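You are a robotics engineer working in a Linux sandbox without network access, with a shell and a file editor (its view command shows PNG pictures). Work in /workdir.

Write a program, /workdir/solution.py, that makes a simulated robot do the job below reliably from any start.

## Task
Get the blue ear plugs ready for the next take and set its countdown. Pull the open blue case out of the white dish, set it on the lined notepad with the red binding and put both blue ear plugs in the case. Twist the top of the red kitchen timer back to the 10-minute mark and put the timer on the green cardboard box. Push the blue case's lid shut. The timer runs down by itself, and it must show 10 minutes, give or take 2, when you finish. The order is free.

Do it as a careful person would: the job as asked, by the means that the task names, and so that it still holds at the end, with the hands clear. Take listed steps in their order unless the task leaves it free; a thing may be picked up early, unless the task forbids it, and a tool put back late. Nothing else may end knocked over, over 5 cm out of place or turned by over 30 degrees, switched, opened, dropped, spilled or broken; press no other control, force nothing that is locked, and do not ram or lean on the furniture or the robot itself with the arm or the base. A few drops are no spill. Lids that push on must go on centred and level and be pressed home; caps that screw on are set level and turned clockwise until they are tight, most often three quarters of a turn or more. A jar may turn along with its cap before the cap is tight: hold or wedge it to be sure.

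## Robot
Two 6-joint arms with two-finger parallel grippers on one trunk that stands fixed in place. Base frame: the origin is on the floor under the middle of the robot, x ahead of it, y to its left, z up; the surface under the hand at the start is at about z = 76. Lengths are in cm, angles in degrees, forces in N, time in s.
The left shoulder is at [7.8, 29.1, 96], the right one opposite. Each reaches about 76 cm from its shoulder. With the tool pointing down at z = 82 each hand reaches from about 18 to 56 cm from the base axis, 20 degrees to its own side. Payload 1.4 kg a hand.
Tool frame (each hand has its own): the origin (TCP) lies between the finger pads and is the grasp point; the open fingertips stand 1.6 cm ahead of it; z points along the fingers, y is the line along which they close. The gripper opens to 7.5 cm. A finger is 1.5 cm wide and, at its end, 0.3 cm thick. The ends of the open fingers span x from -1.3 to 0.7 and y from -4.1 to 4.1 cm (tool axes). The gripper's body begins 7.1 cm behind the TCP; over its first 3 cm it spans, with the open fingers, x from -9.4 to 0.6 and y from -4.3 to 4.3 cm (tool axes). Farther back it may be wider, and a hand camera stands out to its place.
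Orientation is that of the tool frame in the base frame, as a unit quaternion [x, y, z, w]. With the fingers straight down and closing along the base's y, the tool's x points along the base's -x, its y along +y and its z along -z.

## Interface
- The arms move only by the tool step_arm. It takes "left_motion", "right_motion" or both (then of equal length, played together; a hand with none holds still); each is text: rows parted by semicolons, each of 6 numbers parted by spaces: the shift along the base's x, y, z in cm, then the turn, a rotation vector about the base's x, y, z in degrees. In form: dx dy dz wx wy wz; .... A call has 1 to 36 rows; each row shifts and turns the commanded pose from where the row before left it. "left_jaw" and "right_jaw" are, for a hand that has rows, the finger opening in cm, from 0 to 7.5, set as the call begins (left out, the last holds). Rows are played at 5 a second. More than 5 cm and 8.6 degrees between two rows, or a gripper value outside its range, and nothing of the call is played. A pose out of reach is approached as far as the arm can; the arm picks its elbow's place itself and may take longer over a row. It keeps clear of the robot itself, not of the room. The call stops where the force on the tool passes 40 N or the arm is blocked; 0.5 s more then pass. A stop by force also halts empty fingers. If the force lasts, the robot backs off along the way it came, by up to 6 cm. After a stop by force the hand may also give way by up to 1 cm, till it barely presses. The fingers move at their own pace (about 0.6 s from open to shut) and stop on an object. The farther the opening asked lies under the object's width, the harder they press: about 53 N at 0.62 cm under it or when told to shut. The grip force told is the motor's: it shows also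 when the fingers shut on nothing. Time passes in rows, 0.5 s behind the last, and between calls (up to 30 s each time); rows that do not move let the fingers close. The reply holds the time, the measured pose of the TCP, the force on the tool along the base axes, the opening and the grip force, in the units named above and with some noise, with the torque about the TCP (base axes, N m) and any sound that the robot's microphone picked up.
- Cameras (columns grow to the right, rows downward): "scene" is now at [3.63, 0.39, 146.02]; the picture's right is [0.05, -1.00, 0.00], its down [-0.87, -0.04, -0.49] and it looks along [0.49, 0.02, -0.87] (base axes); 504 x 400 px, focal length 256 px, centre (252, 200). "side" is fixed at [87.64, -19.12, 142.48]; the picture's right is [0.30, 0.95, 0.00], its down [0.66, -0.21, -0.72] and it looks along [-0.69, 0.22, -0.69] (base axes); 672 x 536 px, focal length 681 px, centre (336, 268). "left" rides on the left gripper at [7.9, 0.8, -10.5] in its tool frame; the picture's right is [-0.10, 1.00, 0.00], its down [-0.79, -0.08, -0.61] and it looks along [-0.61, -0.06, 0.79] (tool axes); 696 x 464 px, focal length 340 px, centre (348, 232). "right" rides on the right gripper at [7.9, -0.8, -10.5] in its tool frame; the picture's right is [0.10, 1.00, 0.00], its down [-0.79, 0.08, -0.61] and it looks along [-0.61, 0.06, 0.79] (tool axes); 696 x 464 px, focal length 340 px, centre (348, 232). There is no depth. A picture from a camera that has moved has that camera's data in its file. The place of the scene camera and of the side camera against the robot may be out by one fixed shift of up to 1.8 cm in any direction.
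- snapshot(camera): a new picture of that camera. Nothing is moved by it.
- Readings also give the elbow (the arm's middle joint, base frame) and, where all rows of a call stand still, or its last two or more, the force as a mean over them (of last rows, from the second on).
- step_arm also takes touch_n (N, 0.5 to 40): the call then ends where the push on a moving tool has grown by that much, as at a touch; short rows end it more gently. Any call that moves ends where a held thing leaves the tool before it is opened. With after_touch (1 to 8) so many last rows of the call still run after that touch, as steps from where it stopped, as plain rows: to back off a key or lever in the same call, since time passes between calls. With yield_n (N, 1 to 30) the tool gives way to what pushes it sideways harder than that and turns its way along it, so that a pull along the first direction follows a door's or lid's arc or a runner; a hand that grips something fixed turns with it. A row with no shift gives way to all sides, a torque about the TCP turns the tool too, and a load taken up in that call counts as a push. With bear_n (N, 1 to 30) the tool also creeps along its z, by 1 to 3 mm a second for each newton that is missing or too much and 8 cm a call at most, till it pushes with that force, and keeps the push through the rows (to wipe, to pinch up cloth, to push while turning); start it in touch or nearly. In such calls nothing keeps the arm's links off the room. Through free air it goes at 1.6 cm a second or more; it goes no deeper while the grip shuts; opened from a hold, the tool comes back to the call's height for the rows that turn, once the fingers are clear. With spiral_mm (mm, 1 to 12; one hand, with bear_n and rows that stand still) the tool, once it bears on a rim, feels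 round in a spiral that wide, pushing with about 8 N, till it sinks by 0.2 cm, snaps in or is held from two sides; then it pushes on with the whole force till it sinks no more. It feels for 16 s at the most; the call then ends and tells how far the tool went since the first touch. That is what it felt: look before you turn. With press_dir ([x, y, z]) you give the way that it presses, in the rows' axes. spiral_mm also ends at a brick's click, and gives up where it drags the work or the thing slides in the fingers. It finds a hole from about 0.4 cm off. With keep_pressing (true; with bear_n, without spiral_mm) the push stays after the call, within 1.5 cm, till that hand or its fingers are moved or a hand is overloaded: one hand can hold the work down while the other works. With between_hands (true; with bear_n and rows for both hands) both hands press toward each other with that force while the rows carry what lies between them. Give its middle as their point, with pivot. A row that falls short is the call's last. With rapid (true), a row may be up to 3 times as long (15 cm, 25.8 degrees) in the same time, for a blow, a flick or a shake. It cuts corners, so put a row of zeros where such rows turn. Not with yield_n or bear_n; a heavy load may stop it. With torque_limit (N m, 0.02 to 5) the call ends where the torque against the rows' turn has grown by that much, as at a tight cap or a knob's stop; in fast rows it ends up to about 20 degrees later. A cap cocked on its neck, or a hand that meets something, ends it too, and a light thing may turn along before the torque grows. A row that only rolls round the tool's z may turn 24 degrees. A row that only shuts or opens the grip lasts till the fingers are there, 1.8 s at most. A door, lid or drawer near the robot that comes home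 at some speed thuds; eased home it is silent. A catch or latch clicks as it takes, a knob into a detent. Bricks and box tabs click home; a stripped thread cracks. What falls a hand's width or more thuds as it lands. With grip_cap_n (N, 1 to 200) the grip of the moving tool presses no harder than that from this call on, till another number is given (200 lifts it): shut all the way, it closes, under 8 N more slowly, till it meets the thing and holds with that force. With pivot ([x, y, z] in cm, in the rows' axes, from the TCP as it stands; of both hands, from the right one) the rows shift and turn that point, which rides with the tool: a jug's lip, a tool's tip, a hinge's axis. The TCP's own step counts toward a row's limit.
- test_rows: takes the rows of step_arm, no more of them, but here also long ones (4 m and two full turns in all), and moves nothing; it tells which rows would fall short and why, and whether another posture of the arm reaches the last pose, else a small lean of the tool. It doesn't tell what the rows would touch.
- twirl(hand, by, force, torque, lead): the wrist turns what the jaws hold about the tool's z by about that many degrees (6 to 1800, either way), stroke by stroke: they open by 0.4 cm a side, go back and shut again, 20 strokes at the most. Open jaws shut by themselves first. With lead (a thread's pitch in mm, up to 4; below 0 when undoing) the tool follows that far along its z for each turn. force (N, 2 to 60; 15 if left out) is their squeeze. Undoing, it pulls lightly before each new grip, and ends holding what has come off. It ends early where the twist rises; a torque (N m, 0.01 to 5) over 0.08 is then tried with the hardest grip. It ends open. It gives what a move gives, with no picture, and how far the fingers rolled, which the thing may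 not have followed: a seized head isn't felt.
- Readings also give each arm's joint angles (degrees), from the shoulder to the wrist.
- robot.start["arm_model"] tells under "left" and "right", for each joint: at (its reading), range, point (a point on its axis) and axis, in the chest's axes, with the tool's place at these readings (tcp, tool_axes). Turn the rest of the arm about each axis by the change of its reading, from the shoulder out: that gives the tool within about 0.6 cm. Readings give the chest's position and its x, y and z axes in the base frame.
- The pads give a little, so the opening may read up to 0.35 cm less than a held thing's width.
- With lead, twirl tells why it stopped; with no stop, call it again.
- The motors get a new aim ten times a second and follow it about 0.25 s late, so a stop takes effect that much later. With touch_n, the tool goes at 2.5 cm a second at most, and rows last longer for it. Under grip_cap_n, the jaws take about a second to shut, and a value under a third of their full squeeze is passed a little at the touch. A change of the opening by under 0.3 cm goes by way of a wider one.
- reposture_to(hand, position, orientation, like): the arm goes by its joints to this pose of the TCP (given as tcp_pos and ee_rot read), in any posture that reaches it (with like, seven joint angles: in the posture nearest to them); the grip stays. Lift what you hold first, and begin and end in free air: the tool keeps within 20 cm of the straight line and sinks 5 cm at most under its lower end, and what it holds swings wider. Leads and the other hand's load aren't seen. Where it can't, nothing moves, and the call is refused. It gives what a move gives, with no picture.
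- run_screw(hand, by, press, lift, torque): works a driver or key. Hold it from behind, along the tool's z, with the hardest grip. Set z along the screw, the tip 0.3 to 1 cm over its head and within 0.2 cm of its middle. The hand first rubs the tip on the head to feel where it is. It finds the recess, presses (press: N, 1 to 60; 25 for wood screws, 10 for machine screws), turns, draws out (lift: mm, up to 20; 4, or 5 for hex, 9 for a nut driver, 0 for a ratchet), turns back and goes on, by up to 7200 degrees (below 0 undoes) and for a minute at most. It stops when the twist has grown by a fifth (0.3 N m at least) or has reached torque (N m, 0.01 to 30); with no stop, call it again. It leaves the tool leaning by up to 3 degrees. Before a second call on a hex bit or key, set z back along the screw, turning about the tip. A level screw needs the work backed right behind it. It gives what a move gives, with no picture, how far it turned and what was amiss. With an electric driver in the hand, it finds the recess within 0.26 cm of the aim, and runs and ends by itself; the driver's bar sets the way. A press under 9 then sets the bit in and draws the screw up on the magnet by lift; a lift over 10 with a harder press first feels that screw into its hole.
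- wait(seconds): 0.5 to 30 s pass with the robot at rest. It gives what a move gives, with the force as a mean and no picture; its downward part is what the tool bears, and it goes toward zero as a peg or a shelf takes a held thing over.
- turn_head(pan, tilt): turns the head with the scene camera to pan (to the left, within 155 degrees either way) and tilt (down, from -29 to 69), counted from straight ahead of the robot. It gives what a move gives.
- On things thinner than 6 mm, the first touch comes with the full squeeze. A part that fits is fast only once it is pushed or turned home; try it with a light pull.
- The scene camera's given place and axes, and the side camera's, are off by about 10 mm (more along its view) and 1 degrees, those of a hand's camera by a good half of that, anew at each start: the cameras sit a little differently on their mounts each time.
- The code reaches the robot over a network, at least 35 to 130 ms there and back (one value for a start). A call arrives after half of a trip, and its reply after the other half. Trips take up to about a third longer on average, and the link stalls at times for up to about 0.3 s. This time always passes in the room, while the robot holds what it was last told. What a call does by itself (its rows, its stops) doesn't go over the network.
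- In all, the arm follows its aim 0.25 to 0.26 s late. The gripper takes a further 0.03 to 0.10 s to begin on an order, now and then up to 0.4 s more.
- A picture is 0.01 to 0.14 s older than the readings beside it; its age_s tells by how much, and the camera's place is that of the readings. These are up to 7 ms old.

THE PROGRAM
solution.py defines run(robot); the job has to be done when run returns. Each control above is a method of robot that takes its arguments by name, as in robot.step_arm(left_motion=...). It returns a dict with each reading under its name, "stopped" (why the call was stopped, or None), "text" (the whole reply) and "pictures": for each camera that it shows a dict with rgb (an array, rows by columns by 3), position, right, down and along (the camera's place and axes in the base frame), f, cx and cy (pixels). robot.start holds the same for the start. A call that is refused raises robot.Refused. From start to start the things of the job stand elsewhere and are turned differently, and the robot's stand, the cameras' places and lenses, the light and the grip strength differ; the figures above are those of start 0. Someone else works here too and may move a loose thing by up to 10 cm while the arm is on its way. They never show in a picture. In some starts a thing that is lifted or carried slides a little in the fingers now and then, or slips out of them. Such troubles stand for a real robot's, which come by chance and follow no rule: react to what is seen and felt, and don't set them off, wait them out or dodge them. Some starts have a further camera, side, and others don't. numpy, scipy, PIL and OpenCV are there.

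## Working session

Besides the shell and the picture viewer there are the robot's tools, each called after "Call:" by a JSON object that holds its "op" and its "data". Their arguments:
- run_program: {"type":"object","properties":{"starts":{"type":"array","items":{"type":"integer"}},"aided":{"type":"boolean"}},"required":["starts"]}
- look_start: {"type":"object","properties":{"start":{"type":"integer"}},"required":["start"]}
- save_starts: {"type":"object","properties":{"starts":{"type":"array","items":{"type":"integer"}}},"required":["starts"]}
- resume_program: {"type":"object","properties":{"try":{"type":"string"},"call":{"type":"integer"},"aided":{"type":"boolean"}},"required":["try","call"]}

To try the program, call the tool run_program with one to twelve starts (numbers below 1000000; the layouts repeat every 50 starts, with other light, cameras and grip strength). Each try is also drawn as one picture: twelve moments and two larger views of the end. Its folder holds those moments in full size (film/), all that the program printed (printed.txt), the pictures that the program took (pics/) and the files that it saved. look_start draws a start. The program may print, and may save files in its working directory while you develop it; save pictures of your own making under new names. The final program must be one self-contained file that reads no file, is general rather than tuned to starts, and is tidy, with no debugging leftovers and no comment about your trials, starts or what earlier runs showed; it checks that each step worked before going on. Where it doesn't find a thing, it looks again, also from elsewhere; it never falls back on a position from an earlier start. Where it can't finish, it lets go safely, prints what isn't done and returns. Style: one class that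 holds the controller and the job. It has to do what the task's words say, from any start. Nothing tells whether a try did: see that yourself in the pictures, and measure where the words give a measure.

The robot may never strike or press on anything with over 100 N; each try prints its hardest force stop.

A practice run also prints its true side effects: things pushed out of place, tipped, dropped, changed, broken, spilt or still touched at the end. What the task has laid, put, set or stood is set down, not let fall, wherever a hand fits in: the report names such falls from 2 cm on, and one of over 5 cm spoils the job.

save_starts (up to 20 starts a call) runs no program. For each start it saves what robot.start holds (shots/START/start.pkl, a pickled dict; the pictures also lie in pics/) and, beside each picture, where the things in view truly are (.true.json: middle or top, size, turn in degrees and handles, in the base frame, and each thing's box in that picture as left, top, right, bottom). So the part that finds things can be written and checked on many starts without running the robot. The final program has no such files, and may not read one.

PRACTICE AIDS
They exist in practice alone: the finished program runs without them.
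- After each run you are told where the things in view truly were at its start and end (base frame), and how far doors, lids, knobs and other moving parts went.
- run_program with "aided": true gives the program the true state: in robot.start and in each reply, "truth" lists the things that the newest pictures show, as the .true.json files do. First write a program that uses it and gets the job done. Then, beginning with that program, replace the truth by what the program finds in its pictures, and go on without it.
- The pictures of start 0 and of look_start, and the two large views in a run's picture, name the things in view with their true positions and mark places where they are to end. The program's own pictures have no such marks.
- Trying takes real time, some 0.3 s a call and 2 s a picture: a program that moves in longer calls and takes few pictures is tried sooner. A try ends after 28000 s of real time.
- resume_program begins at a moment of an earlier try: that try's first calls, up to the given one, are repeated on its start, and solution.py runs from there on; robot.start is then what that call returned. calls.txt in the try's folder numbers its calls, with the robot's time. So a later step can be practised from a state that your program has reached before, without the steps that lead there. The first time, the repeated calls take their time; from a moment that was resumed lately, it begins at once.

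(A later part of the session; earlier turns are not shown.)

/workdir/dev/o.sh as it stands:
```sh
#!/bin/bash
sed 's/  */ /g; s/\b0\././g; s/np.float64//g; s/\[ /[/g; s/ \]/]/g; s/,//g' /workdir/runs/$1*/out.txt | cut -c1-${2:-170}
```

```bash
cd /workdir; dev/o.sh 012 | grep -v look | tail -n +22
```

```text
plug [33.83 25.88 75.92 128.92 -4.09]
#27 t=25.1 l [33.8 25.86 81.14] y-51 l0 e [-.07 .11 -.14] F [5.6 -.4 -1.5] gap 3.29 .1 
plug [33.81 25.75 75.91 128.79 -3.68]
#29 t=26.9 l [33.52 25.96 77.77] y-51 l-0 e [.18 -.14 .42] F [.4 .9 2.2] gap 3.29 .1 
 settle [-.12 . .02]
#30 t=27.6 l [33.48 25.99 77.61] y-51 l-0 e [-.17 .01 .09] F [-3.6 .7 .8] gap 3.29 .1 
 settle [-.17 .04 -.14]
#31 t=28.4 l [33.69 25.92 77.82] y-51 l-0 e [-.14 . -.01] F [-2.3 .7 .7] gap 3.29 .0 
 settle [.04 -.03 .07]
 TRUE plugs [35.0 26.0 76.6] 130.0 7 | plugs [22.1 15.2 76.6] 173.0 7 
#33 t=32.1 l [33.72 26. 77.82] y-51 l-0 e [-.11 .08 -.01] F [-1.5 -.7 .0] gap .72 17.8 
 TRUE plugs [35.0 26.0 76.6] 130.0 8 | plugs [22.1 15.2 76.6] 173.0 7 
#35 t=33.6 l [33.59 25.97 84.76] y-51 l0 e [-.29 .13 -.41] F [.1 .2 -2.6] gap .87 8.1 
 TRUE plugs [34.8 26.1 83.5] 130.0 8 | plugs [22.1 15.2 76.6] 173.0 7 
#37 t=35.8 l [34.84 6.58 84.75] y-0 l-0 e [.01 .19 .27] F [-6.4 4.9 -.5] gap .87 8.2 
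#39 t=37.8 l [34.86 6.39 80.84] y-0 l-0 e [.08 -.25 .49] F [3.2 -1.6 1.3] gap .87 7.6 
 settle [-.07 -.1 -.04]
 EST case [35.08 6. 76.68 180.04 120.12]
#41 t=39.3 l [34.93 6.52 79.31] y0 l0 e [.12 -.22 .35] F [4.3 -2.1 -.1] gap .87 8.1 
 settle [.01 .02 -.17]
#42 t=40.3 l [34.83 6.47 79.37] y-0 l-0 e [-.28 .09 -.56] F [7.5 -3.7 -3.2] gap .87 8.2 
 settle [-.09 -.03 -.1]
 TRUE plugs [36.2 6.8 77.9] -179.0 8 | plugs [22.1 15.2 76.6] 173.0 7 | case [36.2 6.3 77.5] -89.0 0 
#44 t=41.4 l [34.87 6.5 79.36] y0 l-0 e [-.24 .13 -.57] F [-.1 -.3 -1.6] gap 1.46 .0 
 TRUE plugs [36.2 7.0 77.4] 168.0 29 | plugs [22.1 15.2 76.6] 173.0 7 | case [36.3 6.8 77.5] -93.0 0 
#46 t=42.4 l [34.87 6.58 80.8] y0 l-0 e [-.37 .2 -.68] F [-.4 -.7 -1.5] gap 1.46 .1 
#48 t=43.5 l [37.85 6.61 85.32] y-0 l0 e [-.15 -.02 .31] F [-5.9 3.2 -.9] gap 7.49 .1 
 TRUE plugs [36.2 7.1 77.4] 169.0 19 | plugs [22.1 15.2 76.6] 173.0 7 | case [36.3 6.8 77.5] -93.0 0 
#50 t=44.8 l [38.92 6.55 80.89] y-0 l0 e [.1 -.28 .62] F [-.2 -1.2 1.6] gap 7.49 .1 
#52 t=46.1 l [37.88 6.78 86.3] y0 l0 e [-.15 .32 -.6] F [2.4 -2.0 -2.0] gap 7.49 .2 
#53 t=47.8 l [22.25 15.13 82.7] y-7 l0 e [.09 -. -.08] F [4.5 -1.3 -.3] gap 5.28 .1 
plug [20.84 14.91 75.94 172.89 -4.46]
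#55 t=49.0 l [20.82 14.94 81.01] y-7 l-0 e [.2 -.05 .18] F [2.0 -2.5 -.4] gap 3.5 .0 
plug [20.86 14.93 75.93 172.52 -2.99]
#57 t=50.8 l [20.6 14.99 77.7] y-7 l-0 e [.23 -.15 .22] F [-1.7 .2 1.9] gap 3.19 .1 
 settle [-. .03 -.05]
 TRUE plugs [36.2 7.1 77.4] 169.0 19 | plugs [22.1 15.2 76.6] 173.0 7 
#59 t=53.1 l [20.4 15.02 77.53] y-7 l-0 e [.03 -.13 .05] F [-3.6 1.8 1.8] gap .55 37.3 
 TRUE plugs [36.2 7.1 77.4] 169.0 19 | plugs [22.0 15.2 76.6] 172.0 8 
#61 t=54.9 l [20.67 14.98 84.79] y-8 l0 e [-.19 .11 -.31] F [.4 -1.2 -1.2] gap .86 9.2 
 TRUE plugs [36.2 7.1 77.4] 169.0 19 | plugs [22.2 15.1 83.8] 172.0 8 
#63 t=56.5 l [34.83 5.55 84.82] y-0 l-0 e [-.09 -.13 .26] F [-6.4 4.1 .6] gap .86 9.1 
#65 t=58.5 l [34.86 5.65 80.97] y-0 l0 e [.13 -.21 .53] F [.0 -.6 2.0] gap .86 9.3 
 settle [.03 . .08]
 EST case [35. 6.27 76.7 179.27 120.03]
#67 t=59.9 l [34.91 5.81 79.53] y-0 l0 e [.19 -.19 .48] F [3.2 -3.6 .1] gap .86 9.5 
 settle [.07 .04 .02]
 TRUE plugs [36.2 7.1 77.4] 169.0 19 | plugs [36.6 6.2 78.5] 179.0 8 | case [36.3 6.8 77.5] -93.0 0 
#69 t=61.0 l [34.94 5.87 79.6] y-0 l0 e [.22 -.13 .55] F [.4 -2.1 2.5] gap 1.46 .2 
 TRUE plugs [36.2 7.1 77.4] 174.0 20 | plugs [36.5 6.0 77.7] -180.0 30 | case [36.2 6.4 77.5] -92.0 0 
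#71 t=62.3 l [34.78 5.89 80.83] y0 l-0 e [-.27 .37 -.67] F [4.8 -3.7 -2.7] gap 1.46 .1 
#73 t=63.9 l [37.77 5.94 85.31] y0 l0 e [-.17 -.03 .3] F [-5.0 2.5 -.4] gap 7.5 .1 
 TRUE plugs [36.1 7.1 77.4] 174.0 19 | plugs [36.5 6.1 77.7] -179.0 29 | case [36.1 6.4 77.5] -92.0 0 
#75 t=65.2 l [38.76 5.64 80.93] y0 l0 e [.06 -.32 .63] F [.7 -.1 1.9] gap 7.5 .1 
#77 t=66.8 l [37.94 5.83 86.33] y-0 l-0 e [.05 .38 -.62] F [.7 1.2 -1.5] gap 7.5 .1 
#78 t=69.4 l [28.06 6.39 82.24] y-0 l-0 e [.11 -.1 .33] F [-3.0 4.0 .7] gap 3.9 .0 
#80 t=71.2 l [29.58 6.38 82.26] y-0 l-0 e [-.08 -.02 .15] F [1.4 -2.3 -.2] gap .97 8.6 
 TRUE case [36.6 6.4 77.5] -93.0 0 | lid [33.3 6.6 80.0] 120.2
#82 t=72.3 l [30.53 6.28 82.47] y-0 l0 e [-.11 -.07 .17] F [-5.1 2.6 .1] gap .95 7.5 
 TRUE case [37.5 6.3 77.7] -93.0 4 | lid [34.3 6.4 80.3] 124.8
#84 t=73.4 l [31.56 6.25 82.6] y-0 l-0 e [-.08 -.08 .1] F [-4.6 2.5 .4] gap .95 7.9 
 TRUE case [38.5 6.2 77.7] -93.0 5 | lid [35.3 6.4 80.4] 126.0
#86 t=74.5 l [32.47 6.33 82.61] y-0 l-0 e [-.18 . .13] F [-4.6 2.4 -.6] gap .95 8.5 
 TRUE case [39.4 6.3 77.7] -93.0 6 | lid [36.2 6.5 80.4] 126.0
#88 t=75.8 l [33.74 6.35 82.42] y-0 l-0 e [-.12 .04 .15] F [-6.8 4.7 .5] gap .95 7.9 
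 TRUE case [40.7 6.4 77.6] -93.0 4 | lid [37.4 6.5 80.2] 124.1
#90 t=77.1 l [34.78 6.25 81.8] y0 l-0 e [-.29 .05 .45] F [-3.7 2.4 1.7] gap .95 8.5 
 TRUE case [42.3 6.3 77.5] -92.0 1 | lid [38.7 6.4 79.8] 128.4
#92 t=78.1 l [35.36 6.19 80.82] y0 l-0 e [-.22 .02 .38] F [-3.8 1.2 1.4] gap .95 8.2 
 TRUE case [43.5 6.3 77.2] -91.0 11 | lid [39.8 6.4 79.3] 157.0
#94 t=79.2 l [35.36 6.06 80.08] y-0 l0 e [.18 -.18 .44] F [-.6 -.3 2.0] gap .95 7.6 
 TRUE case [43.7 6.3 76.8] -91.0 0 | lid [39.9 6.4 78.6] 146.4
#96 t=80.3 l [35.45 6.1 79.54] y0 l0 e [.11 -.13 .62] F [-1.2 .0 1.4] gap .95 8.3 
 TRUE case [44.1 6.3 76.8] -91.0 0 | lid [40.1 6.3 78.3] 153.7
#98 t=81.4 l [35.31 6.18 78.52] y0 l-0 e [.15 -.06 .47] F [-3.2 2.2 1.7] gap .93 7.3 
 TRUE case [44.3 6.3 76.9] -91.0 3 | lid [40.1 6.4 77.8] 164.7
#100 t=83.2 l [36.05 6.23 85.13] y-0 l-0 e [-.32 .12 -.79] F [.4 -.4 -2.2] gap .93 7.6 
#101 t=84.4 l [36.14 6.19 85.23] y-0 l-0 e [-.23 .08 -.69] F [2.5 -2.6 -1.2] gap 7.5 .0 
 TRUE case [44.9 6.3 76.8] -91.0 0 | lid [40.8 6.4 77.7] 170.0 | plugs [44.7 7.0 76.7] 176.0 19 | plugs [45.2 6.1 76.7] -173.0 19 
#103 t=86.5 l [28.86 27.6 99.19] y-3 l4 e [.24 -.2 -.03] F [5.1 -2.2 2.4] gap 7.5 .1 
#104 t=88.3 r [32.13 -10.25 90.31] y0 l22 e [-.05 .07 .56] F [-1.8 -2.7 .5] gap 7.5 .1 
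TEST 22 2.5 -15 15
#106 t=90.0 r [33.58 -10. 84.35] y-15 l22 e [.1 .3 .5] F [-1.4 1.6 3.4] gap 7.5 .1 
#108 t=91.4 r [34.19 -10.24 81.39] y-15 l22 e [.28 .24 .47] F [.2 .0 1.9] gap 7.5 .1 
 settle [.12 -.06 -.02]
#109 t=92.6 r [34.16 -10.27 81.35] y-15 l22 e [.25 .21 .43] F [-1.7 -1.3 1.6] gap 6.1 32.1 
 dial 1 179.0 5.833333333333334
 TRUE timer [36.0 -10.1 77.7] -90.0 0 | dial [36.0 -10.1 80.8] 95.0
#111 t=94.0 r [34.13 -10.08 81.14] y-15 l22 e [.39 .2 2.69] F [-3.7 -1.8 18.2] gap 6.1 32.0 
 TRUE timer [36.0 -10.1 77.7] -90.0 0 | dial [36.0 -10.1 80.8] 94.9
#112 t=96.5 r [35.2 -9.92 81.13] y15 l25 e [1.09 .56 1.99] F [-1.2 .6 12.2] gap 6.1 32.3 
 dial 1 194.5 3.416666666666666
 TRUE timer [37.1 -9.6 77.7] -75.0 0 | dial [37.1 -9.6 80.8] 80.5
#114 t=97.5 r [34.76 -10.2 81.09] y15 l24 e [.08 -.01 .16] F [1.6 2.0 1.2] gap 6.1 32.4 
#115 t=98.5 r [34.74 -10.15 81.09] y15 l24 e [.05 .04 .16] F [.4 .2 .8] gap 7.49 .0 
 dial 1 195.0 3.5
 TRUE timer [37.1 -9.6 77.7] -75.0 0 | dial [37.1 -9.6 80.8] 80.4
TEST 22 2.5 15 -15
#117 t=100.0 r [33.65 -10.73 84.28] y15 l22 e [-.17 -.17 -.61] F [.1 .1 -2.4] gap 7.49 .0 
#119 t=101.8 r [34.18 -10.49 81.34] y15 l22 e [.16 .23 .41] F [-.9 1.1 2.3] gap 7.49 .0 
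 settle [. .06 -.06]
#120 t=103.2 r [34.19 -10.52 81.28] y15 l22 e [.17 .19 .34] F [-.7 .5 1.3] gap 6.08 32.2 
 dial 1 194.5 3.333333333333334
 TRUE timer [37.1 -9.5 77.7] -75.0 0 | dial [37.1 -9.5 80.8] 80.0
#122 t=104.7 r [34.11 -10.49 81.13] y15 l22 e [.09 .2 2.75] F [-8.2 -4.5 20.0] gap 6.08 32.5 
 TRUE timer [37.1 -9.5 77.7] -76.0 0 | dial [37.1 -9.5 80.8] 79.2
#123 t=107.1 r [36.1 -9.68 81.19] y-14 l27 e [1.87 .53 2.64] F [-2.6 -2.4 11.5] gap 6.08 32.6 
 dial 1 163.5 3.25
 TRUE timer [39.2 -9.2 77.8] -105.0 1 | dial [39.2 -9.3 80.8] 79.5
#125 t=108.3 r [36.43 -9.75 81.59] y-14 l27 e [.22 -.17 .16] F [.0 .7 -.3] gap 6.08 32.9 
#126 t=109.3 r [36.37 -9.66 81.61] y-14 l27 e [.15 -.08 .18] F [-.2 .1 .5] gap 7.5 .0 
 dial 1 164.5 3.166666666666666
 TRUE timer [39.2 -9.3 77.7] -105.0 0 | dial [39.2 -9.3 80.8] 78.9
TEST 0 2.5 -15 15
#128 t=111.0 r [37.18 -9.78 84.49] y-15 l-0 e [-.05 .08 .17] F [-5.8 -2.4 .8] gap 7.5 .1 
#130 t=112.5 r [37.65 -9.74 81.59] y-15 l-0 e [.04 .12 .43] F [.1 1.1 1.4] gap 7.5 .1 
 settle [-.11 -.01 -.01]
#131 t=113.9 r [37.69 -9.67 81.58] y-15 l-0 e [.08 .18 .43] F [-1.6 .9 1.1] gap 6.06 31.7 
 dial 1 164.5 3.166666666666668
 TRUE timer [39.2 -9.2 77.7] -105.0 0 | dial [39.2 -9.2 80.8] 78.6
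#133 t=115.4 r [37.68 -9.65 81.36] y-15 l-0 e [.08 .22 2.78] F [-2.4 -1.5 13.4] gap 6.06 32.2 
 TRUE timer [39.2 -9.2 77.7] -105.0 0 | dial [39.2 -9.2 80.8] 78.5
#134 t=117.9 r [37.72 -9.55 81.45] y14 l0 e [-.01 .09 2.62] F [-4.4 -2.1 9.8] gap 6.06 32.0 
 dial 1 164.0 8.25
 TRUE timer [39.2 -9.2 77.7] -105.0 0 | dial [39.2 -9.2 80.8] 49.7
#136 t=118.9 r [37.64 -9.73 81.62] y14 l-0 e [-.01 -. .13] F [-.2 .3 1.8] gap 6.06 31.9 
#137 t=119.7 r [37.64 -9.71 81.61] y14 l-0 e [-.01 .02 .12] F [-.5 .3 .7] gap 7.5 .1 
 dial 1 164.5 8.333333333333332
 TRUE timer [39.2 -9.2 77.7] -105.0 0 | dial [39.2 -9.2 80.8] 49.5
TEST 0 1.2 15 -15
#139 t=120.9 r [37.71 -9.77 84.32] y15 l-0 e [-.15 -.22 -.83] F [-3.4 -2.9 -1.8] gap 7.5 .1 
#141 t=122.8 r [37.76 -9.72 81.55] y15 l0 e [.31 .11 .48] F [2.8 1.1 1.8] gap 7.5 .1 
 settle [.1 .02 -.03]
#142 t=124.2 r [37.54 -9.83 81.32] y15 l-0 e [.09 -.01 .23] F [-4.9 -3.2 1.2] gap 6.1 32.5 
 dial 1 164.0 8.166666666666666
 TRUE timer [39.2 -9.3 77.7] -105.0 0 | dial [39.2 -9.3 80.8] 49.1
#144 t=125.5 r [37.65 -9.72 81.3] y15 l-0 e [.2 .14 1.42] F [.6 .8 5.9] gap 6.08 32.1 
 TRUE timer [39.2 -9.3 77.7] -105.0 0 | dial [39.2 -9.3 80.8] 49.0
#145 t=128.0 r [37.68 -9.68 81.33] y-14 l0 e [-.11 .05 .58] F [.1 2.6 3.8] gap 6.08 32.6 
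 dial 1 161.5 2.583333333333332
 TRUE timer [39.3 -9.2 77.7] -108.0 0 | dial [39.3 -9.2 80.8] 75.3
#147 t=129.1 r [37.47 -9.63 81.43] y-14 l-0 e [-.1 .06 .04] F [-4.8 -1.9 .9] gap 6.08 32.8 
#148 t=130.1 r [37.52 -9.65 81.39] y-14 l-0 e [-.05 .04 .01] F [-1.6 -.5 .2] gap 7.49 .1 
 dial 1 161.5 2.666666666666668
 TRUE timer [39.3 -9.2 77.7] -108.0 0 | dial [39.3 -9.2 80.8] 75.4
TEST 22 b -15 15
#150 t=131.6 r [36.41 -9.38 84.44] y-15 l22 e [-.14 -.11 -.32] F [6.6 3.4 -.3] gap 7.49 .1 
#152 t=133.2 r [36.86 -9.67 81.29] y-15 l21 e [-. .15 .32] F [2.9 2.7 .6] gap 7.49 .0 
 settle [-.19 -.14 -.18]
#153 t=134.0 r [36.9 -9.49 81.45] y-15 l21 e [-.16 . .08] F [-3.6 -2.7 .2] gap 7.49 .1 
 settle [-.16 .04 -.02]
#154 t=134.8 r [37.02 -9.52 81.44] y-15 l21 e [-.12 .07 .14] F [-2.6 -1.9 1.0] gap 7.49 .1 
 settle [-.04 .01 -.03]
#155 t=136.1 r [37.05 -9.55 81.46] y-15 l22 e [-.09 .04 .15] F [.8 .9 1.2] gap 6.1 32.6 
 dial 1 160.5 2.5
 TRUE timer [39.4 -9.0 77.7] -108.0 0 | dial [39.4 -9.0 80.8] 74.7
#157 t=139.9 r [38.2 -9.3 81.22] y15 l26 e [1.12 .55 -.58] F [-1.4 .1 14.5] gap 6.1 32.3 
 dial 1 168.5 8.75
 TRUE timer [40.7 -8.5 77.7] -101.0 0 | dial [40.7 -8.5 80.8] 51.8
#159 t=140.9 r [38.38 -9.13 81.34] y15 l26 e [-.05 -.02 -.08] F [-1.6 -.1 13.8] gap 6.1 32.4 
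#160 t=141.9 r [37.18 -9.65 79.05] y16 l23 e [-1.14 -.48 -2.4] F [-1.1 .0 1.2] gap 7.49 .0 
 dial 1 168.0 8.583333333333334
 TRUE timer [40.7 -8.4 77.7] -101.0 0 | dial [40.7 -8.4 80.8] 51.5
TEST 0 b 15 -15
#162 t=143.6 r [37.51 -9.65 81.92] y15 l-3 e [-1.16 -.45 -2.44] F [-6.6 -3.6 .2] gap 7.49 .0 
#164 t=145.0 r [37.94 -9.4 79.06] y15 l-3 e [-1.01 -.48 -2.3] F [2.4 .6 1.1] gap 7.49 .1 
 settle [-.96 -.4 -2.54]
#165 t=146.0 r [37.94 -9.42 79.75] y15 l-3 e [-1.34 -.49 -2.97] F [-6.1 -2.2 .2] gap 7.49 .0 
 settle [-.95 -.41 -1.85]
#166 t=146.8 r [38.09 -9.41 79.88] y15 l-5 e [-1.11 -.41 -2.54] F [-5.1 -2.9 .5] gap 7.49 .2 
 settle [-.8 -.41 -1.72]
#167 t=147.5 r [38.18 -9.35 80.15] y16 l-6 e [-1.09 -.46 -2.56] F [-5.7 -1.9 1.0] gap 7.49 .1 
 settle [-.72 -.34 -1.45]
#168 t=148.3 r [38.05 -9.32 79.99] y16 l-7 e [-1.16 -.36 -2.51] F [-8.6 -3.9 1.0] gap 7.49 .1 
 settle [-.84 -.32 -1.61]
#169 t=149.5 r [38.14 -9.31 80.] y16 l-7 e [-1.08 -.36 -2.51] F [-4.7 -3.2 .7] gap 6.12 32.4 
 dial 1 167.5 8.333333333333334
 TRUE timer [40.7 -8.6 77.7] -101.0 0 | dial [40.7 -8.6 80.8] 50.8
#171 t=153.3 r [38.95 -9.2 79.54] y-14 l-0 e [-.3 -.16 -3.01] F [3.8 1.6 12.8] gap 6.1 32.7 
 dial 1 137.5 8.5
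 TRUE timer [41.8 -9.0 77.8] -131.0 1 | dial [41.8 -9.1 80.8] 51.3
#173 t=154.3 r [38.99 -9.14 79.71] y-15 l0 e [-.31 -.01 -.56] F [2.2 1.2 10.4] gap 6.1 32.7 
#174 t=155.3 r [38.4 -9.47 77.86] y-15 l-1 e [-.85 -.32 -2.43] F [2.4 .0 3.6] gap 7.5 .1 
 dial 1 138.5 8.5
 TRUE timer [41.8 -9.0 77.7] -131.0 0 | dial [41.8 -9.0 80.8] 51.0
#176 t=156.9 r [39.02 -9.84 85.27] y14 l-1 e [-1.1 -.49 -3.54] F [.0 -.5 -.9] gap 7.5 .0 
```

```bash
cd /workdir && ls && ls src dev runs && cat src/a_geo.py
```

```text
__pycache__
dev
pics
runs
shots
solution.py
src
start0
dev:
base.py
cal1.py
cal2.py
cal3.py
cal_004_start1.pkl
cal_004_start25.pkl
col.py
common.py
ex1.py
ex2.py
ex3.py
ex4.py
ex5.py
ex6.py
fing.py
kin.py
lib.py
m.png
m2.png
mk.sh
mont.py
o.sh
o.txt
scenes0.png
scenes1.png
scenes2.png
see.py
shp.py
t.py
t_dial.py
t_find.py
v0.py

runs:
003_start0
004_start1
004_start25
005_start1
006_start22
006_start25
006_start3
007_start25
008_start25
009_start22
010_start22
011_start22
012_start22

src:
a_geo.py
b_vis.py
c_ctl.py
z_dev.py
"""Pack the blue ear plugs into their case on the notepad and set the kitchen timer.

Lengths are in cm and angles in degrees. Things are found by their colour and
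located by fitting their outlines. Every picture also refines, in one Kalman
filter, how the arms and cameras truly lie against their readings.
"""
from types import SimpleNamespace

import cv2
import numpy as np
from scipy.ndimage import gaussian_filter1d, map_coordinates
from scipy.spatial.transform import Rotation

HANDS = ('left', 'right')
TABLE = 76.0
UP = np.array([0.0, 0.0, 1.0])
WIDE = 7.5
TIP = 1.6

PAD_HEIGHT, BOX_HEIGHT, DISH_FLOOR = 0.68, 2.6, 0.8
CASE_RADIUS, CASE_HEIGHT, LID_TOP = 1.91, 1.61, 2.08
TIMER_RADIUS, TIMER_HEIGHT = 3.11, 6.3


# ---------------------------------------------------------------- geometry

def turn(vector):
    """Rotation matrix of a rotation vector."""
    return cv2.Rodrigues(np.radians(np.asarray(vector, float)))[0]


def turn_between(first, second):
    """Rotation vector that takes one orientation to another."""
    return Rotation.from_matrix(second @ first.T).as_rotvec(degrees=True)


def heading(yaw):
    return np.array([np.cos(np.radians(yaw)), np.sin(np.radians(yaw)), 0.0])


def yaw_of(vector):
    return np.degrees(np.arctan2(vector[1], vector[0]))


def wrap(angle, period=360.0):
    return (angle + period / 2) % period - period / 2


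def apart(first, second):
    """Distance between two places, seen from above."""
    return np.hypot(first[0] - second[0], first[1] - second[1])


def tool_axes(yaw, lean=0.0):
    """Fingers down, the camera looking along yaw, the fingertips tipped forward by lean."""
    return turn(UP * yaw) @ turn([0, -lean, 0]) @ np.diag([-1.0, 1.0, -1.0])


def block(xs, ys, zs):
    return np.array([[x, y, z] for x in xs for y in ys for z in zs], float)


def lathe(profile, sides=36):
    """Corners of a round body with these (radius, height) pairs."""
    ring = np.array([heading(a) for a in np.arange(sides) * 360 / sides])
    return np.vstack([radius * ring + height * UP for radius, height in profile])


def robust_fit(misfit, first, mean, information, scales, weight=1.0):
    """Gauss-Newton with a prior and a narrowing Cauchy loss: the values and their information."""
    values = np.array(first, float)
    for scale in scales:
        errors = misfit(values)
        slopes = np.array([misfit(values + step) - errors for step in np.eye(len(values)) * 2e-3]) / 2e-3
        weighted = slopes * weight / (scale ** 2 + errors ** 2)
        total = information + weighted @ slopes.T
        values -= np.linalg.solve(total, information @ (values - mean) + weighted @ errors)
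    return values, total


# ---------------------------------------------------------------- arms

JOINTS = [0, 1, 3, 4, 5, 6]
MID_POSTURE = np.array([30.0, 40.0, 75.0, 60.0, 90.0, 0.0])
# An arm's errors: joint offsets, joint gains, shift and tilt of its foot, and the joints' present play.
PLAY = np.array([0.15, 0.15, 0.15, 0.2, 0.2, 0.2])
ARM_SPREAD = np.r_[[1.5] * 6, [0.7, 1.5, 1.5, 1.5, 1.0, 0.3], [0.9] * 3, [0.7] * 2, PLAY]


def forward(arm, joints, errors=None):
    """Tool place and axes, and the joints' points and axes; with errors, where they truly are."""
    axes, shift = np.eye(3), np.zeros(3)
    if errors is not None:
        joints = joints + errors[:6] + errors[6:12] * (joints - MID_POSTURE) / 100 + errors[17:]
        axes = turn([errors[15], errors[16], 0.0])
        shift = arm.points[0] - axes @ arm.points[0] + errors[12:15]
    points, directions = [], []
    for axis, point, angle in zip(arm.axes, arm.points, joints - arm.at):
        points.append(axes @ point + shift)
        directions.append(axes @ axis)
        axes = axes @ turn(axis * angle)
        shift = points[-1] - axes @ point
    return axes @ arm.tcp + shift, axes @ arm.tool, np.array(points), np.array(directions)


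def inverse(arm, place, axes, near=MID_POSTURE, errors=None):
    """Joint angles for a tool pose, heedless of their ranges; None if the arm is too short."""
    joints = np.array(near, float)
    for _ in range(30):
        at, at_axes, points, directions = forward(arm, joints, errors)
        miss = np.r_[place - at, 20 * np.radians(turn_between(at_axes, axes))]
        if np.linalg.norm(miss) < 0.005:
            return joints
        slopes = np.vstack([np.cross(directions, at - points).T, 20 * directions.T])
        step = np.degrees(np.linalg.solve(slopes.T @ slopes + 0.05 * np.eye(6), slopes.T @ miss))
        joints += step * min(1.0, 25 / np.abs(step).max())
    return None


def gripper_parts(gap):
    """The fingers and the gripper's body as convex pieces in the tool frame."""
    sections = [block([0.52, -0.85], [0, 0.3], [TIP]), block([0.6, -2.8], [0, 0.75], [-1.2]),
                block([0.6, -4.8], [0, 2.4], [-5.0]), block([0.6, -9.0], [0, 2.5], [-7.1])]
    parts = [(np.vstack(pair) + [0, gap / 2, 0]) * [1, side, 1]
             for side in (1, -1) for pair in zip(sections, sections[1:])]
    return parts + [block([0.6, -9.4], [-4.6, 4.6], [-6.2, -10.5])]
```

```bash
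cd /workdir && cat src/b_vis.py
```

```text
# ---------------------------------------------------------------- shapes
# A thing's pose is x, y, z, yaw and a bend: the case's lid angle or a plug's tilt.

CASE_BODY = [lathe([(1.86, 0.0), (CASE_RADIUS, 0.15), (CASE_RADIUS, CASE_HEIGHT)]),
             block([1.8, 2.33], [-0.62, 0.62], [1.42, 1.8])]
HINGE = np.array([2.08, 0.0, CASE_HEIGHT])
LID = [lathe([(1.89, 1.54), (1.89, 1.98), (1.79, LID_TOP)]), block([-1.9, -2.32], [-0.44, 0.44], [1.51, 1.86])]
PLUG = [lathe(profile, 14)[:, [2, 0, 1]] for profile in (
    [(0.13, 1.28), (0.32, 1.08), (0.45, 0.83), (0.49, 0.6)], [(0.24, 0.6), (0.47, 0.28), (0.59, -0.09)],
    [(0.27, -0.09), (0.29, -1.27)])]
BINDING = block([-5.35, 5.35], [6.22, 7.45], [0.72])
SHEET = block([-5.25, 5.25], [-7.4, 6.22], [PAD_HEIGHT])
BOX = block([-3.0, 3.0], [-4.5, 4.5], [0.0, BOX_HEIGHT])
DISH = lathe([(2.4, 0.0), (5.55, 2.25)])
TIMER_CAP = lathe([(TIMER_RADIUS, 5.21), (TIMER_RADIUS, 5.32), (2.82, 5.92), (2.03, TIMER_HEIGHT)])


def case_parts(lid_angle):
    swing = turn([0, lid_angle, 0])
    return CASE_BODY + [(part - HINGE) @ swing.T + HINGE for part in LID]


def plug_parts(tilt):
    tip = turn([0, -tilt, 0])
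    return [part @ tip.T + 0.56 * UP for part in PLUG]


def kind(colour, parts, yaws=(0,), bend=0.0, bend_spread=0.01):
    return SimpleNamespace(colour=colour, parts=parts, yaws=yaws, bend=bend, bend_spread=bend_spread)


KINDS = {
    'notepad': kind('red', lambda _: [BINDING], range(0, 360, 15)),
    'box': kind('green', lambda _: [BOX], range(0, 180, 15)),
    'timer': kind('red', lambda _: [TIMER_CAP]),
    'dish': kind('white', lambda _: [DISH]),
    'case': kind('blue', case_parts, range(0, 360, 20), 120.0, 8.0),
    'plug': kind('blue', plug_parts, range(0, 360, 20), -4.0, 8.0),
}


def placed(parts, pose):
    spin = turn(UP * pose[3])
    return [part @ spin.T + pose[:3] for part in parts]


def shape(name, pose):
    return placed(KINDS[name].parts(pose[4]), pose)


# ---------------------------------------------------------------- pictures

CONTRAST = {'blue': [-1, 0, 1], 'red': [1, -1, 0], 'green': [-1, 1, 0], 'white': [0, 0, 1]}


def open_picture(picture):
    """A picture with its camera and its colour masks."""
    rgb = cv2.GaussianBlur(picture['rgb'].astype(np.float32), (0, 0), 0.7)
    hue, saturation, value = np.moveaxis(cv2.cvtColor(rgb, cv2.COLOR_RGB2HSV), -1, 0)
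    masks = {'blue': (hue > 195) & (hue < 250) & (saturation > 0.33) & (value * saturation > 14),
             'red': ((hue < 15) | (hue > 340)) & (saturation > 0.42) & (value > 35),
             'green': (hue > 115) & (hue < 180) & (saturation > 0.25) & (value > 18),
             'white': (saturation < 0.24) & (value > min(1.4 * np.median(value[:200]), 200))}
    axes = Rotation.from_matrix(np.array([picture['right'], picture['down'], picture['along']]).T)
    return SimpleNamespace(rgb=rgb, masks=masks, hidden=np.zeros(hue.shape, np.uint8), blobs={},
                           place=np.array(picture['position'], float), axes=axes.as_matrix(),
                           focal=picture['f'], centre=np.array([picture['cx'], picture['cy']]) - 0.5)


def project(view, points):
    seen = (points - view.place) @ view.axes
    return view.focal * seen[..., :2] / np.maximum(seen[..., 2:], 0.5) + view.centre


def on_level(view, pixel, height):
    """Where the ray of a pixel meets this height."""
    ray = view.axes @ np.r_[(pixel - view.centre) / view.focal, 1.0]
    return view.place + ray * (height - view.place[2]) / min(ray[2], -1e-3)


def sample(image, pixels):
    return map_coordinates(image, [pixels[..., 1], pixels[..., 0]], output=float, order=1, mode='nearest')


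def in_sight(view, pixels):
    """Which pixels lie in the picture and aren't covered by the robot."""
    inside = (pixels > 3).all(-1) & (pixels < np.array(view.hidden.shape[::-1]) - 4).all(-1)
    return inside & (sample(view.hidden, pixels) < 0.5)


def paint(view, image, parts):
    for part in parts:
        if ((part - view.place) @ view.axes[:, 2]).max() > 1:
            cv2.fillConvexPoly(image, cv2.convexHull(np.round(project(view, part)).astype(np.int32)), 1)
    return image


def blobs(view, colour):
    """Patches of a colour, each with its area, its middle and the sharp points of its edge."""
    if colour not in view.blobs:
        mask = cv2.morphologyEx(view.masks[colour].astype(np.uint8), cv2.MORPH_CLOSE, np.ones((3, 3), np.uint8))
        contrast = view.rgb @ np.float32(CONTRAST[colour])
        steps = np.arange(-3.5, 3.6, 0.25)
        view.blobs[colour] = []
        for contour in cv2.findContours(mask, cv2.RETR_EXTERNAL, cv2.CHAIN_APPROX_NONE)[0]:
            moments = cv2.moments(contour)
            if moments['m00'] < 2:
                continue
            line = gaussian_filter1d(contour[:, 0].astype(float), 1.2, axis=0, mode='wrap')
            outward = (np.roll(line, -1, 0) - np.roll(line, 1, 0))[:, ::-1] * [-1, 1]
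            outward /= np.linalg.norm(outward, axis=1, keepdims=True) + 1e-9
            profile = sample(contrast, line[:, None] + outward[:, None] * steps[:, None])
            fall = -4 * gaussian_filter1d(profile, 2, axis=1, order=1, mode='nearest')
            offset = steps[fall.argmax(1)]
            edge = line + outward * offset[:, None]
            edge = edge[(abs(offset) < 3) & (fall.max(1) > 3) & in_sight(view, edge)]
            view.blobs[colour].append(SimpleNamespace(
                area=moments['m00'] + len(line) / 2, length=len(edge), edge=edge[::len(edge) // 130 + 1],
                middle=np.array([moments['m10'], moments['m01']]) / moments['m00']))
    return view.blobs[colour]


def outside(pixels, corners):
    """Signed distance of points from the convex hull of some corners."""
    hull = corners[cv2.convexHull(corners.astype(np.float32), returnPoints=False)[:, 0]]
    normals = (np.concatenate([hull[1:], hull[:1]]) - hull)[:, ::-1] * [1, -1]
    normals /= np.hypot(*normals.T)[:, None] + 1e-12
    return (pixels @ normals.T - (normals * hull).sum(1)).max(1)


def off_outline(view, pixels, parts):
    return np.min([outside(pixels, project(view, part)) for part in parts], axis=0)


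def silhouette(view, parts):
    """Area, middle and girth of the hull of a shape in the picture."""
    hull = cv2.convexHull(project(view, np.vstack(parts)).astype(np.float32))
    moments = cv2.moments(hull)
    area = max(moments['m00'], 1e-6)
    return area, np.array([moments['m10'], moments['m01']]) / area, cv2.arcLength(hull, True)


def fit_blob(view, name, blob, level, known=None):
    """The pose in which a thing that stands at this level explains a blob best, or None."""
    model = KINDS[name]
    middle = np.vstack(model.parts(model.bend)).mean(0)
    spot = on_level(view, blob.middle, level + middle[2])
    guesses = [np.r_[spot - turn(UP * yaw) @ middle, yaw, model.bend] for yaw in model.yaws]
    if not (5 < spot[0] < 85 and abs(spot[1]) < 55):
        guesses = []
    if name == 'notepad':
        guesses = [pose for pose in guesses if paper_share(view, pose) > 0.5]
    if known is not None and off_outline(view, blob.middle[None], shape(name, known))[0] < 15:
        guesses.append(known)
    if not guesses or not 0.15 < blob.area / silhouette(view, shape(name, guesses[-1]))[0] < 1.7:
        return None

    def misfit(pose):
        return off_outline(view, blob.edge, shape(name, pose))

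    guesses.sort(key=lambda pose: np.mean(abs(misfit(pose))))
    information = np.diag(np.array([5, 5, 0.25, 60, model.bend_spread]) ** -2.0)
    fits = [robust_fit(misfit, pose, np.r_[pose[:2], level, pose[3:]], information, (6, 4, 2.5, 1.5, 1, 1),
                       20 / len(blob.edge))[0] for pose in guesses[:3 if model.colour == 'blue' else 1]]
    pose = min(fits, key=lambda fit: np.mean(np.minimum(abs(misfit(fit)), 3)))
    girth = silhouette(view, shape(name, pose))[2]
    share = np.mean(abs(misfit(pose)) < 1.2 + girth / 400)
    return SimpleNamespace(name=name, pose=pose, blob=blob, share=share, cover=share * blob.length / girth)


def paper_share(view, pose):
    """How much of the page next to the binding would be white if the notepad lay so."""
    spots = placed([block(np.linspace(-4, 4, 5), [4.5, 3.0, 1.0], [PAD_HEIGHT])], pose)[0]
    pixels = project(view, spots)
    pixels = pixels[in_sight(view, pixels)]
    return sample(view.masks['white'], pixels).mean() if len(pixels) > 3 else 0.0


def paper_edge(view, pose):
    """Points of white edges that lie near the outline of the notepad's page."""
    edge = np.vstack([np.zeros((0, 2))] + [blob.edge for blob in blobs(view, 'white') if blob.area > 200])
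    sheet = placed([SHEET], pose)
    return edge[abs(off_outline(view, edge, sheet)) < 2 + silhouette(view, sheet)[2] / 70]


def sightings(view, name, level, known=None):
    """All good fits of a kind of thing in a picture, the best first."""
    fits = [fit_blob(view, name, blob, level, known) for blob in blobs(view, KINDS[name].colour) if blob.length > 6]
    return sorted((fit for fit in fits if fit and fit.share > 0.62 and fit.cover > 0.35), key=lambda fit: -fit.cover)


def locate_camera(view, gap):
    """Where a hand camera truly sits in the tool frame, from the outline of the open fingers."""
    corners = np.array([[0.615, 1.97, -4.2], [0.593, 0.746, -1.22], [0.506, 0.306, TIP],
                        [0.506, 0.035, TIP], [-0.845, 0.035, TIP], [-3.65, 0.035, -2.5]]) + [0, gap / 2, 0]
    stretches = [(a + (b - a) * k, b - a) for a, b, count in zip(corners, corners[1:], (16, 10, 2, 6, 20))
                 for k in (np.arange(count) + 0.5) / count * 0.8 + 0.1]
    points, along = np.array(stretches).transpose(1, 0, 2)
    points, along = np.vstack([points, points * [1, -1, 1]]), np.vstack([along, along * [-1, 1, -1]])
    outward = (project(view, points + 0.01 * along) - project(view, points))[:, ::-1] * [-1, 1]
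    outward /= np.linalg.norm(outward, axis=1, keepdims=True)
    seen = (points - view.place) @ view.axes

    def pixels(shift, spin=np.eye(3)):
        moved = (seen - shift) @ spin
        return view.focal * moved[..., :2] / moved[..., 2:] + view.centre

    grey = view.rgb[..., :2].mean(2)
    slope = np.dstack(np.gradient(cv2.GaussianBlur(np.log(np.minimum(grey, 130) + 10), (0, 0), 2.5))[::-1])
    shifts = block(np.arange(-1.6, 1.61, 0.1), np.arange(-1.6, 1.61, 0.1), np.arange(-3.6, 3.61, 0.3))
    spots = np.clip(np.round(pixels(shifts[:, None])).astype(int), 0, np.array(grey.shape[::-1]) - 1)
    scores = np.clip((slope[spots[..., 1], spots[..., 0]] * outward).sum(2), -0.06, 0.06).mean(1)
    mount = np.r_[shifts[scores.argmax()], 0, 0, 0]
    for reach in (6, 3, 2):
        steps = np.arange(-reach, reach + 0.01, 0.125)
        guess = pixels(mount[:3], turn(mount[3:]))
        profile = sample(grey, guess[:, None] + outward[:, None] * steps[:, None])
        rise = 8 * gaussian_filter1d(profile, 5, axis=1, order=1, mode='nearest')
        edge = guess + outward * steps[rise.argmax(1)][:, None]
        mount = robust_fit(lambda m: ((pixels(m[:3], turn(m[3:])) - edge) * outward).sum(1), mount, np.zeros(6),
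                           np.diag([0.1] * 3 + [5.0] * 3), (2, 1, 0.5, 0.5), rise.max(1) > 1.5)[0]
    return view.place + view.axes @ mount[:3], view.axes @ turn(mount[3:])


# ---------------------------------------------------------------- the timer's scale

STROKES = ['16 36 45 41 30 10 01 05 16', '05 26 20 00 40', '05 16 36 45 44 01 00 40',
           '05 16 36 45 44 23 42 41 30 10 01', '30 36 02 42', '46 06 03 14 34 43 41 30 10 01']
SCALE_YAWS, SCALE_HEIGHTS = np.arange(0, 360, 0.5), np.arange(3.82, 5.16, 0.025)


def printed_scale():
    """The ink of the dial's band, unrolled: a tick for each minute and a number for each ten."""
    ink = np.zeros((4 * len(SCALE_HEIGHTS), 4 * len(SCALE_YAWS)), np.float32)

    def stroke(points, width):
        pixels = (np.array(points) - [-30, SCALE_HEIGHTS[0]]) * [8, 160] + 1.5
        cv2.polylines(ink, [np.round(pixels).astype(np.int32)], False, 1.0, width)

    for minute in range(-5, 56):
        stroke([(6 * minute, 3.7), (6 * minute, 4.3 if minute % 5 else 4.45)], 4 if minute % 5 else 6)
    for minute in range(0, 60, 10):
        for place, digit in enumerate(str(minute)):
            left = 6 * minute + 7.6 * (place - len(str(minute)) / 2) + 1.2
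            stroke([(left + 1.3 * int(x), 4.6 + 0.075 * int(y)) for x, y in STROKES[int(digit)].split()], 10)
    ink = cv2.resize(ink, None, fx=0.25, fy=0.25, interpolation=cv2.INTER_AREA)
    return cv2.GaussianBlur(np.roll(ink, -60, axis=1), (0, 0), 1.7)


def read_dial(view, pose):
    """The yaw of the index mark, the minutes that it is past a number, and how well each of the six fits."""
    outward = np.array([heading(yaw) for yaw in SCALE_YAWS])
    sight = (view.place - pose[:3] - TIMER_RADIUS * outward) * [1, 1, 0]
    facing = (sight * outward).sum(1) / np.linalg.norm(sight, axis=1)

    def unrolled(heights):
        pixels = project(view, pose[:3] + (TIMER_RADIUS + 0.02) * outward + heights[:, None, None] * UP)
        return sample(view.rgb[..., 0], pixels), sample(view.rgb[..., 1], pixels), in_sight(view, pixels).all(0)

    red, green, seen = unrolled(np.linspace(2.7, 3.3, 7))
    redness = np.median((red - green) / (red + 20), axis=0)
    ridge = gaussian_filter1d(redness, 2, mode='wrap') - np.maximum(np.roll(redness, 14), np.roll(redness, -14))
    ridge *= seen & (facing > 0.15)
    reading = SimpleNamespace(mark=SCALE_YAWS[ridge.argmax()] if ridge.max() > 0.13 else None, past=None)
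    if reading.mark is None or facing[ridge.argmax()] < 0.45:
        return reading

    band, _, seen = unrolled(SCALE_HEIGHTS)
    weight = np.clip(2 * facing - 0.5, 0, 1) * seen
    paper = cv2.blur(cv2.morphologyEx(band, cv2.MORPH_CLOSE, np.ones((1, 37), np.uint8)), (9, 1))
    dark, ink = 1 - band / (paper + 1), printed_scale()
    wavy_dark = (dark - (dark @ weight)[:, None] / weight.sum()) * weight
    wavy_ink = ink - ink.mean(1, keepdims=True)
    match = np.fft.irfft(np.fft.rfft(wavy_dark) * np.fft.rfft(wavy_ink).conj()).sum(0)
    match /= np.sqrt((wavy_dark ** 2).sum() * (wavy_ink ** 2).sum() * weight.mean())
    reading.q = match.max()  #DEV
    if match.max() < 0.5:
        return reading

    reading.past = (reading.mark - SCALE_YAWS[match.argmax()]) / 6 % 10
    reading.tens = np.zeros(6)
    for ahead in (-1, 0, 1, 2):
        column = int(round(2 * (reading.mark - 6 * reading.past + 60 * ahead))) % len(SCALE_YAWS)
        patch = np.roll(dark, 20 - column, axis=1)[26:, :41].astype(np.float32)
        for tens in range(6):
            number = np.roll(ink, 16 - 120 * (tens + ahead), axis=1)[30:51, :33]
            likeness = cv2.matchTemplate(patch, number, cv2.TM_CCOEFF_NORMED).max()
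            reading.tens[tens] += weight[column] * max(likeness, 0) ** 2
    return reading
```

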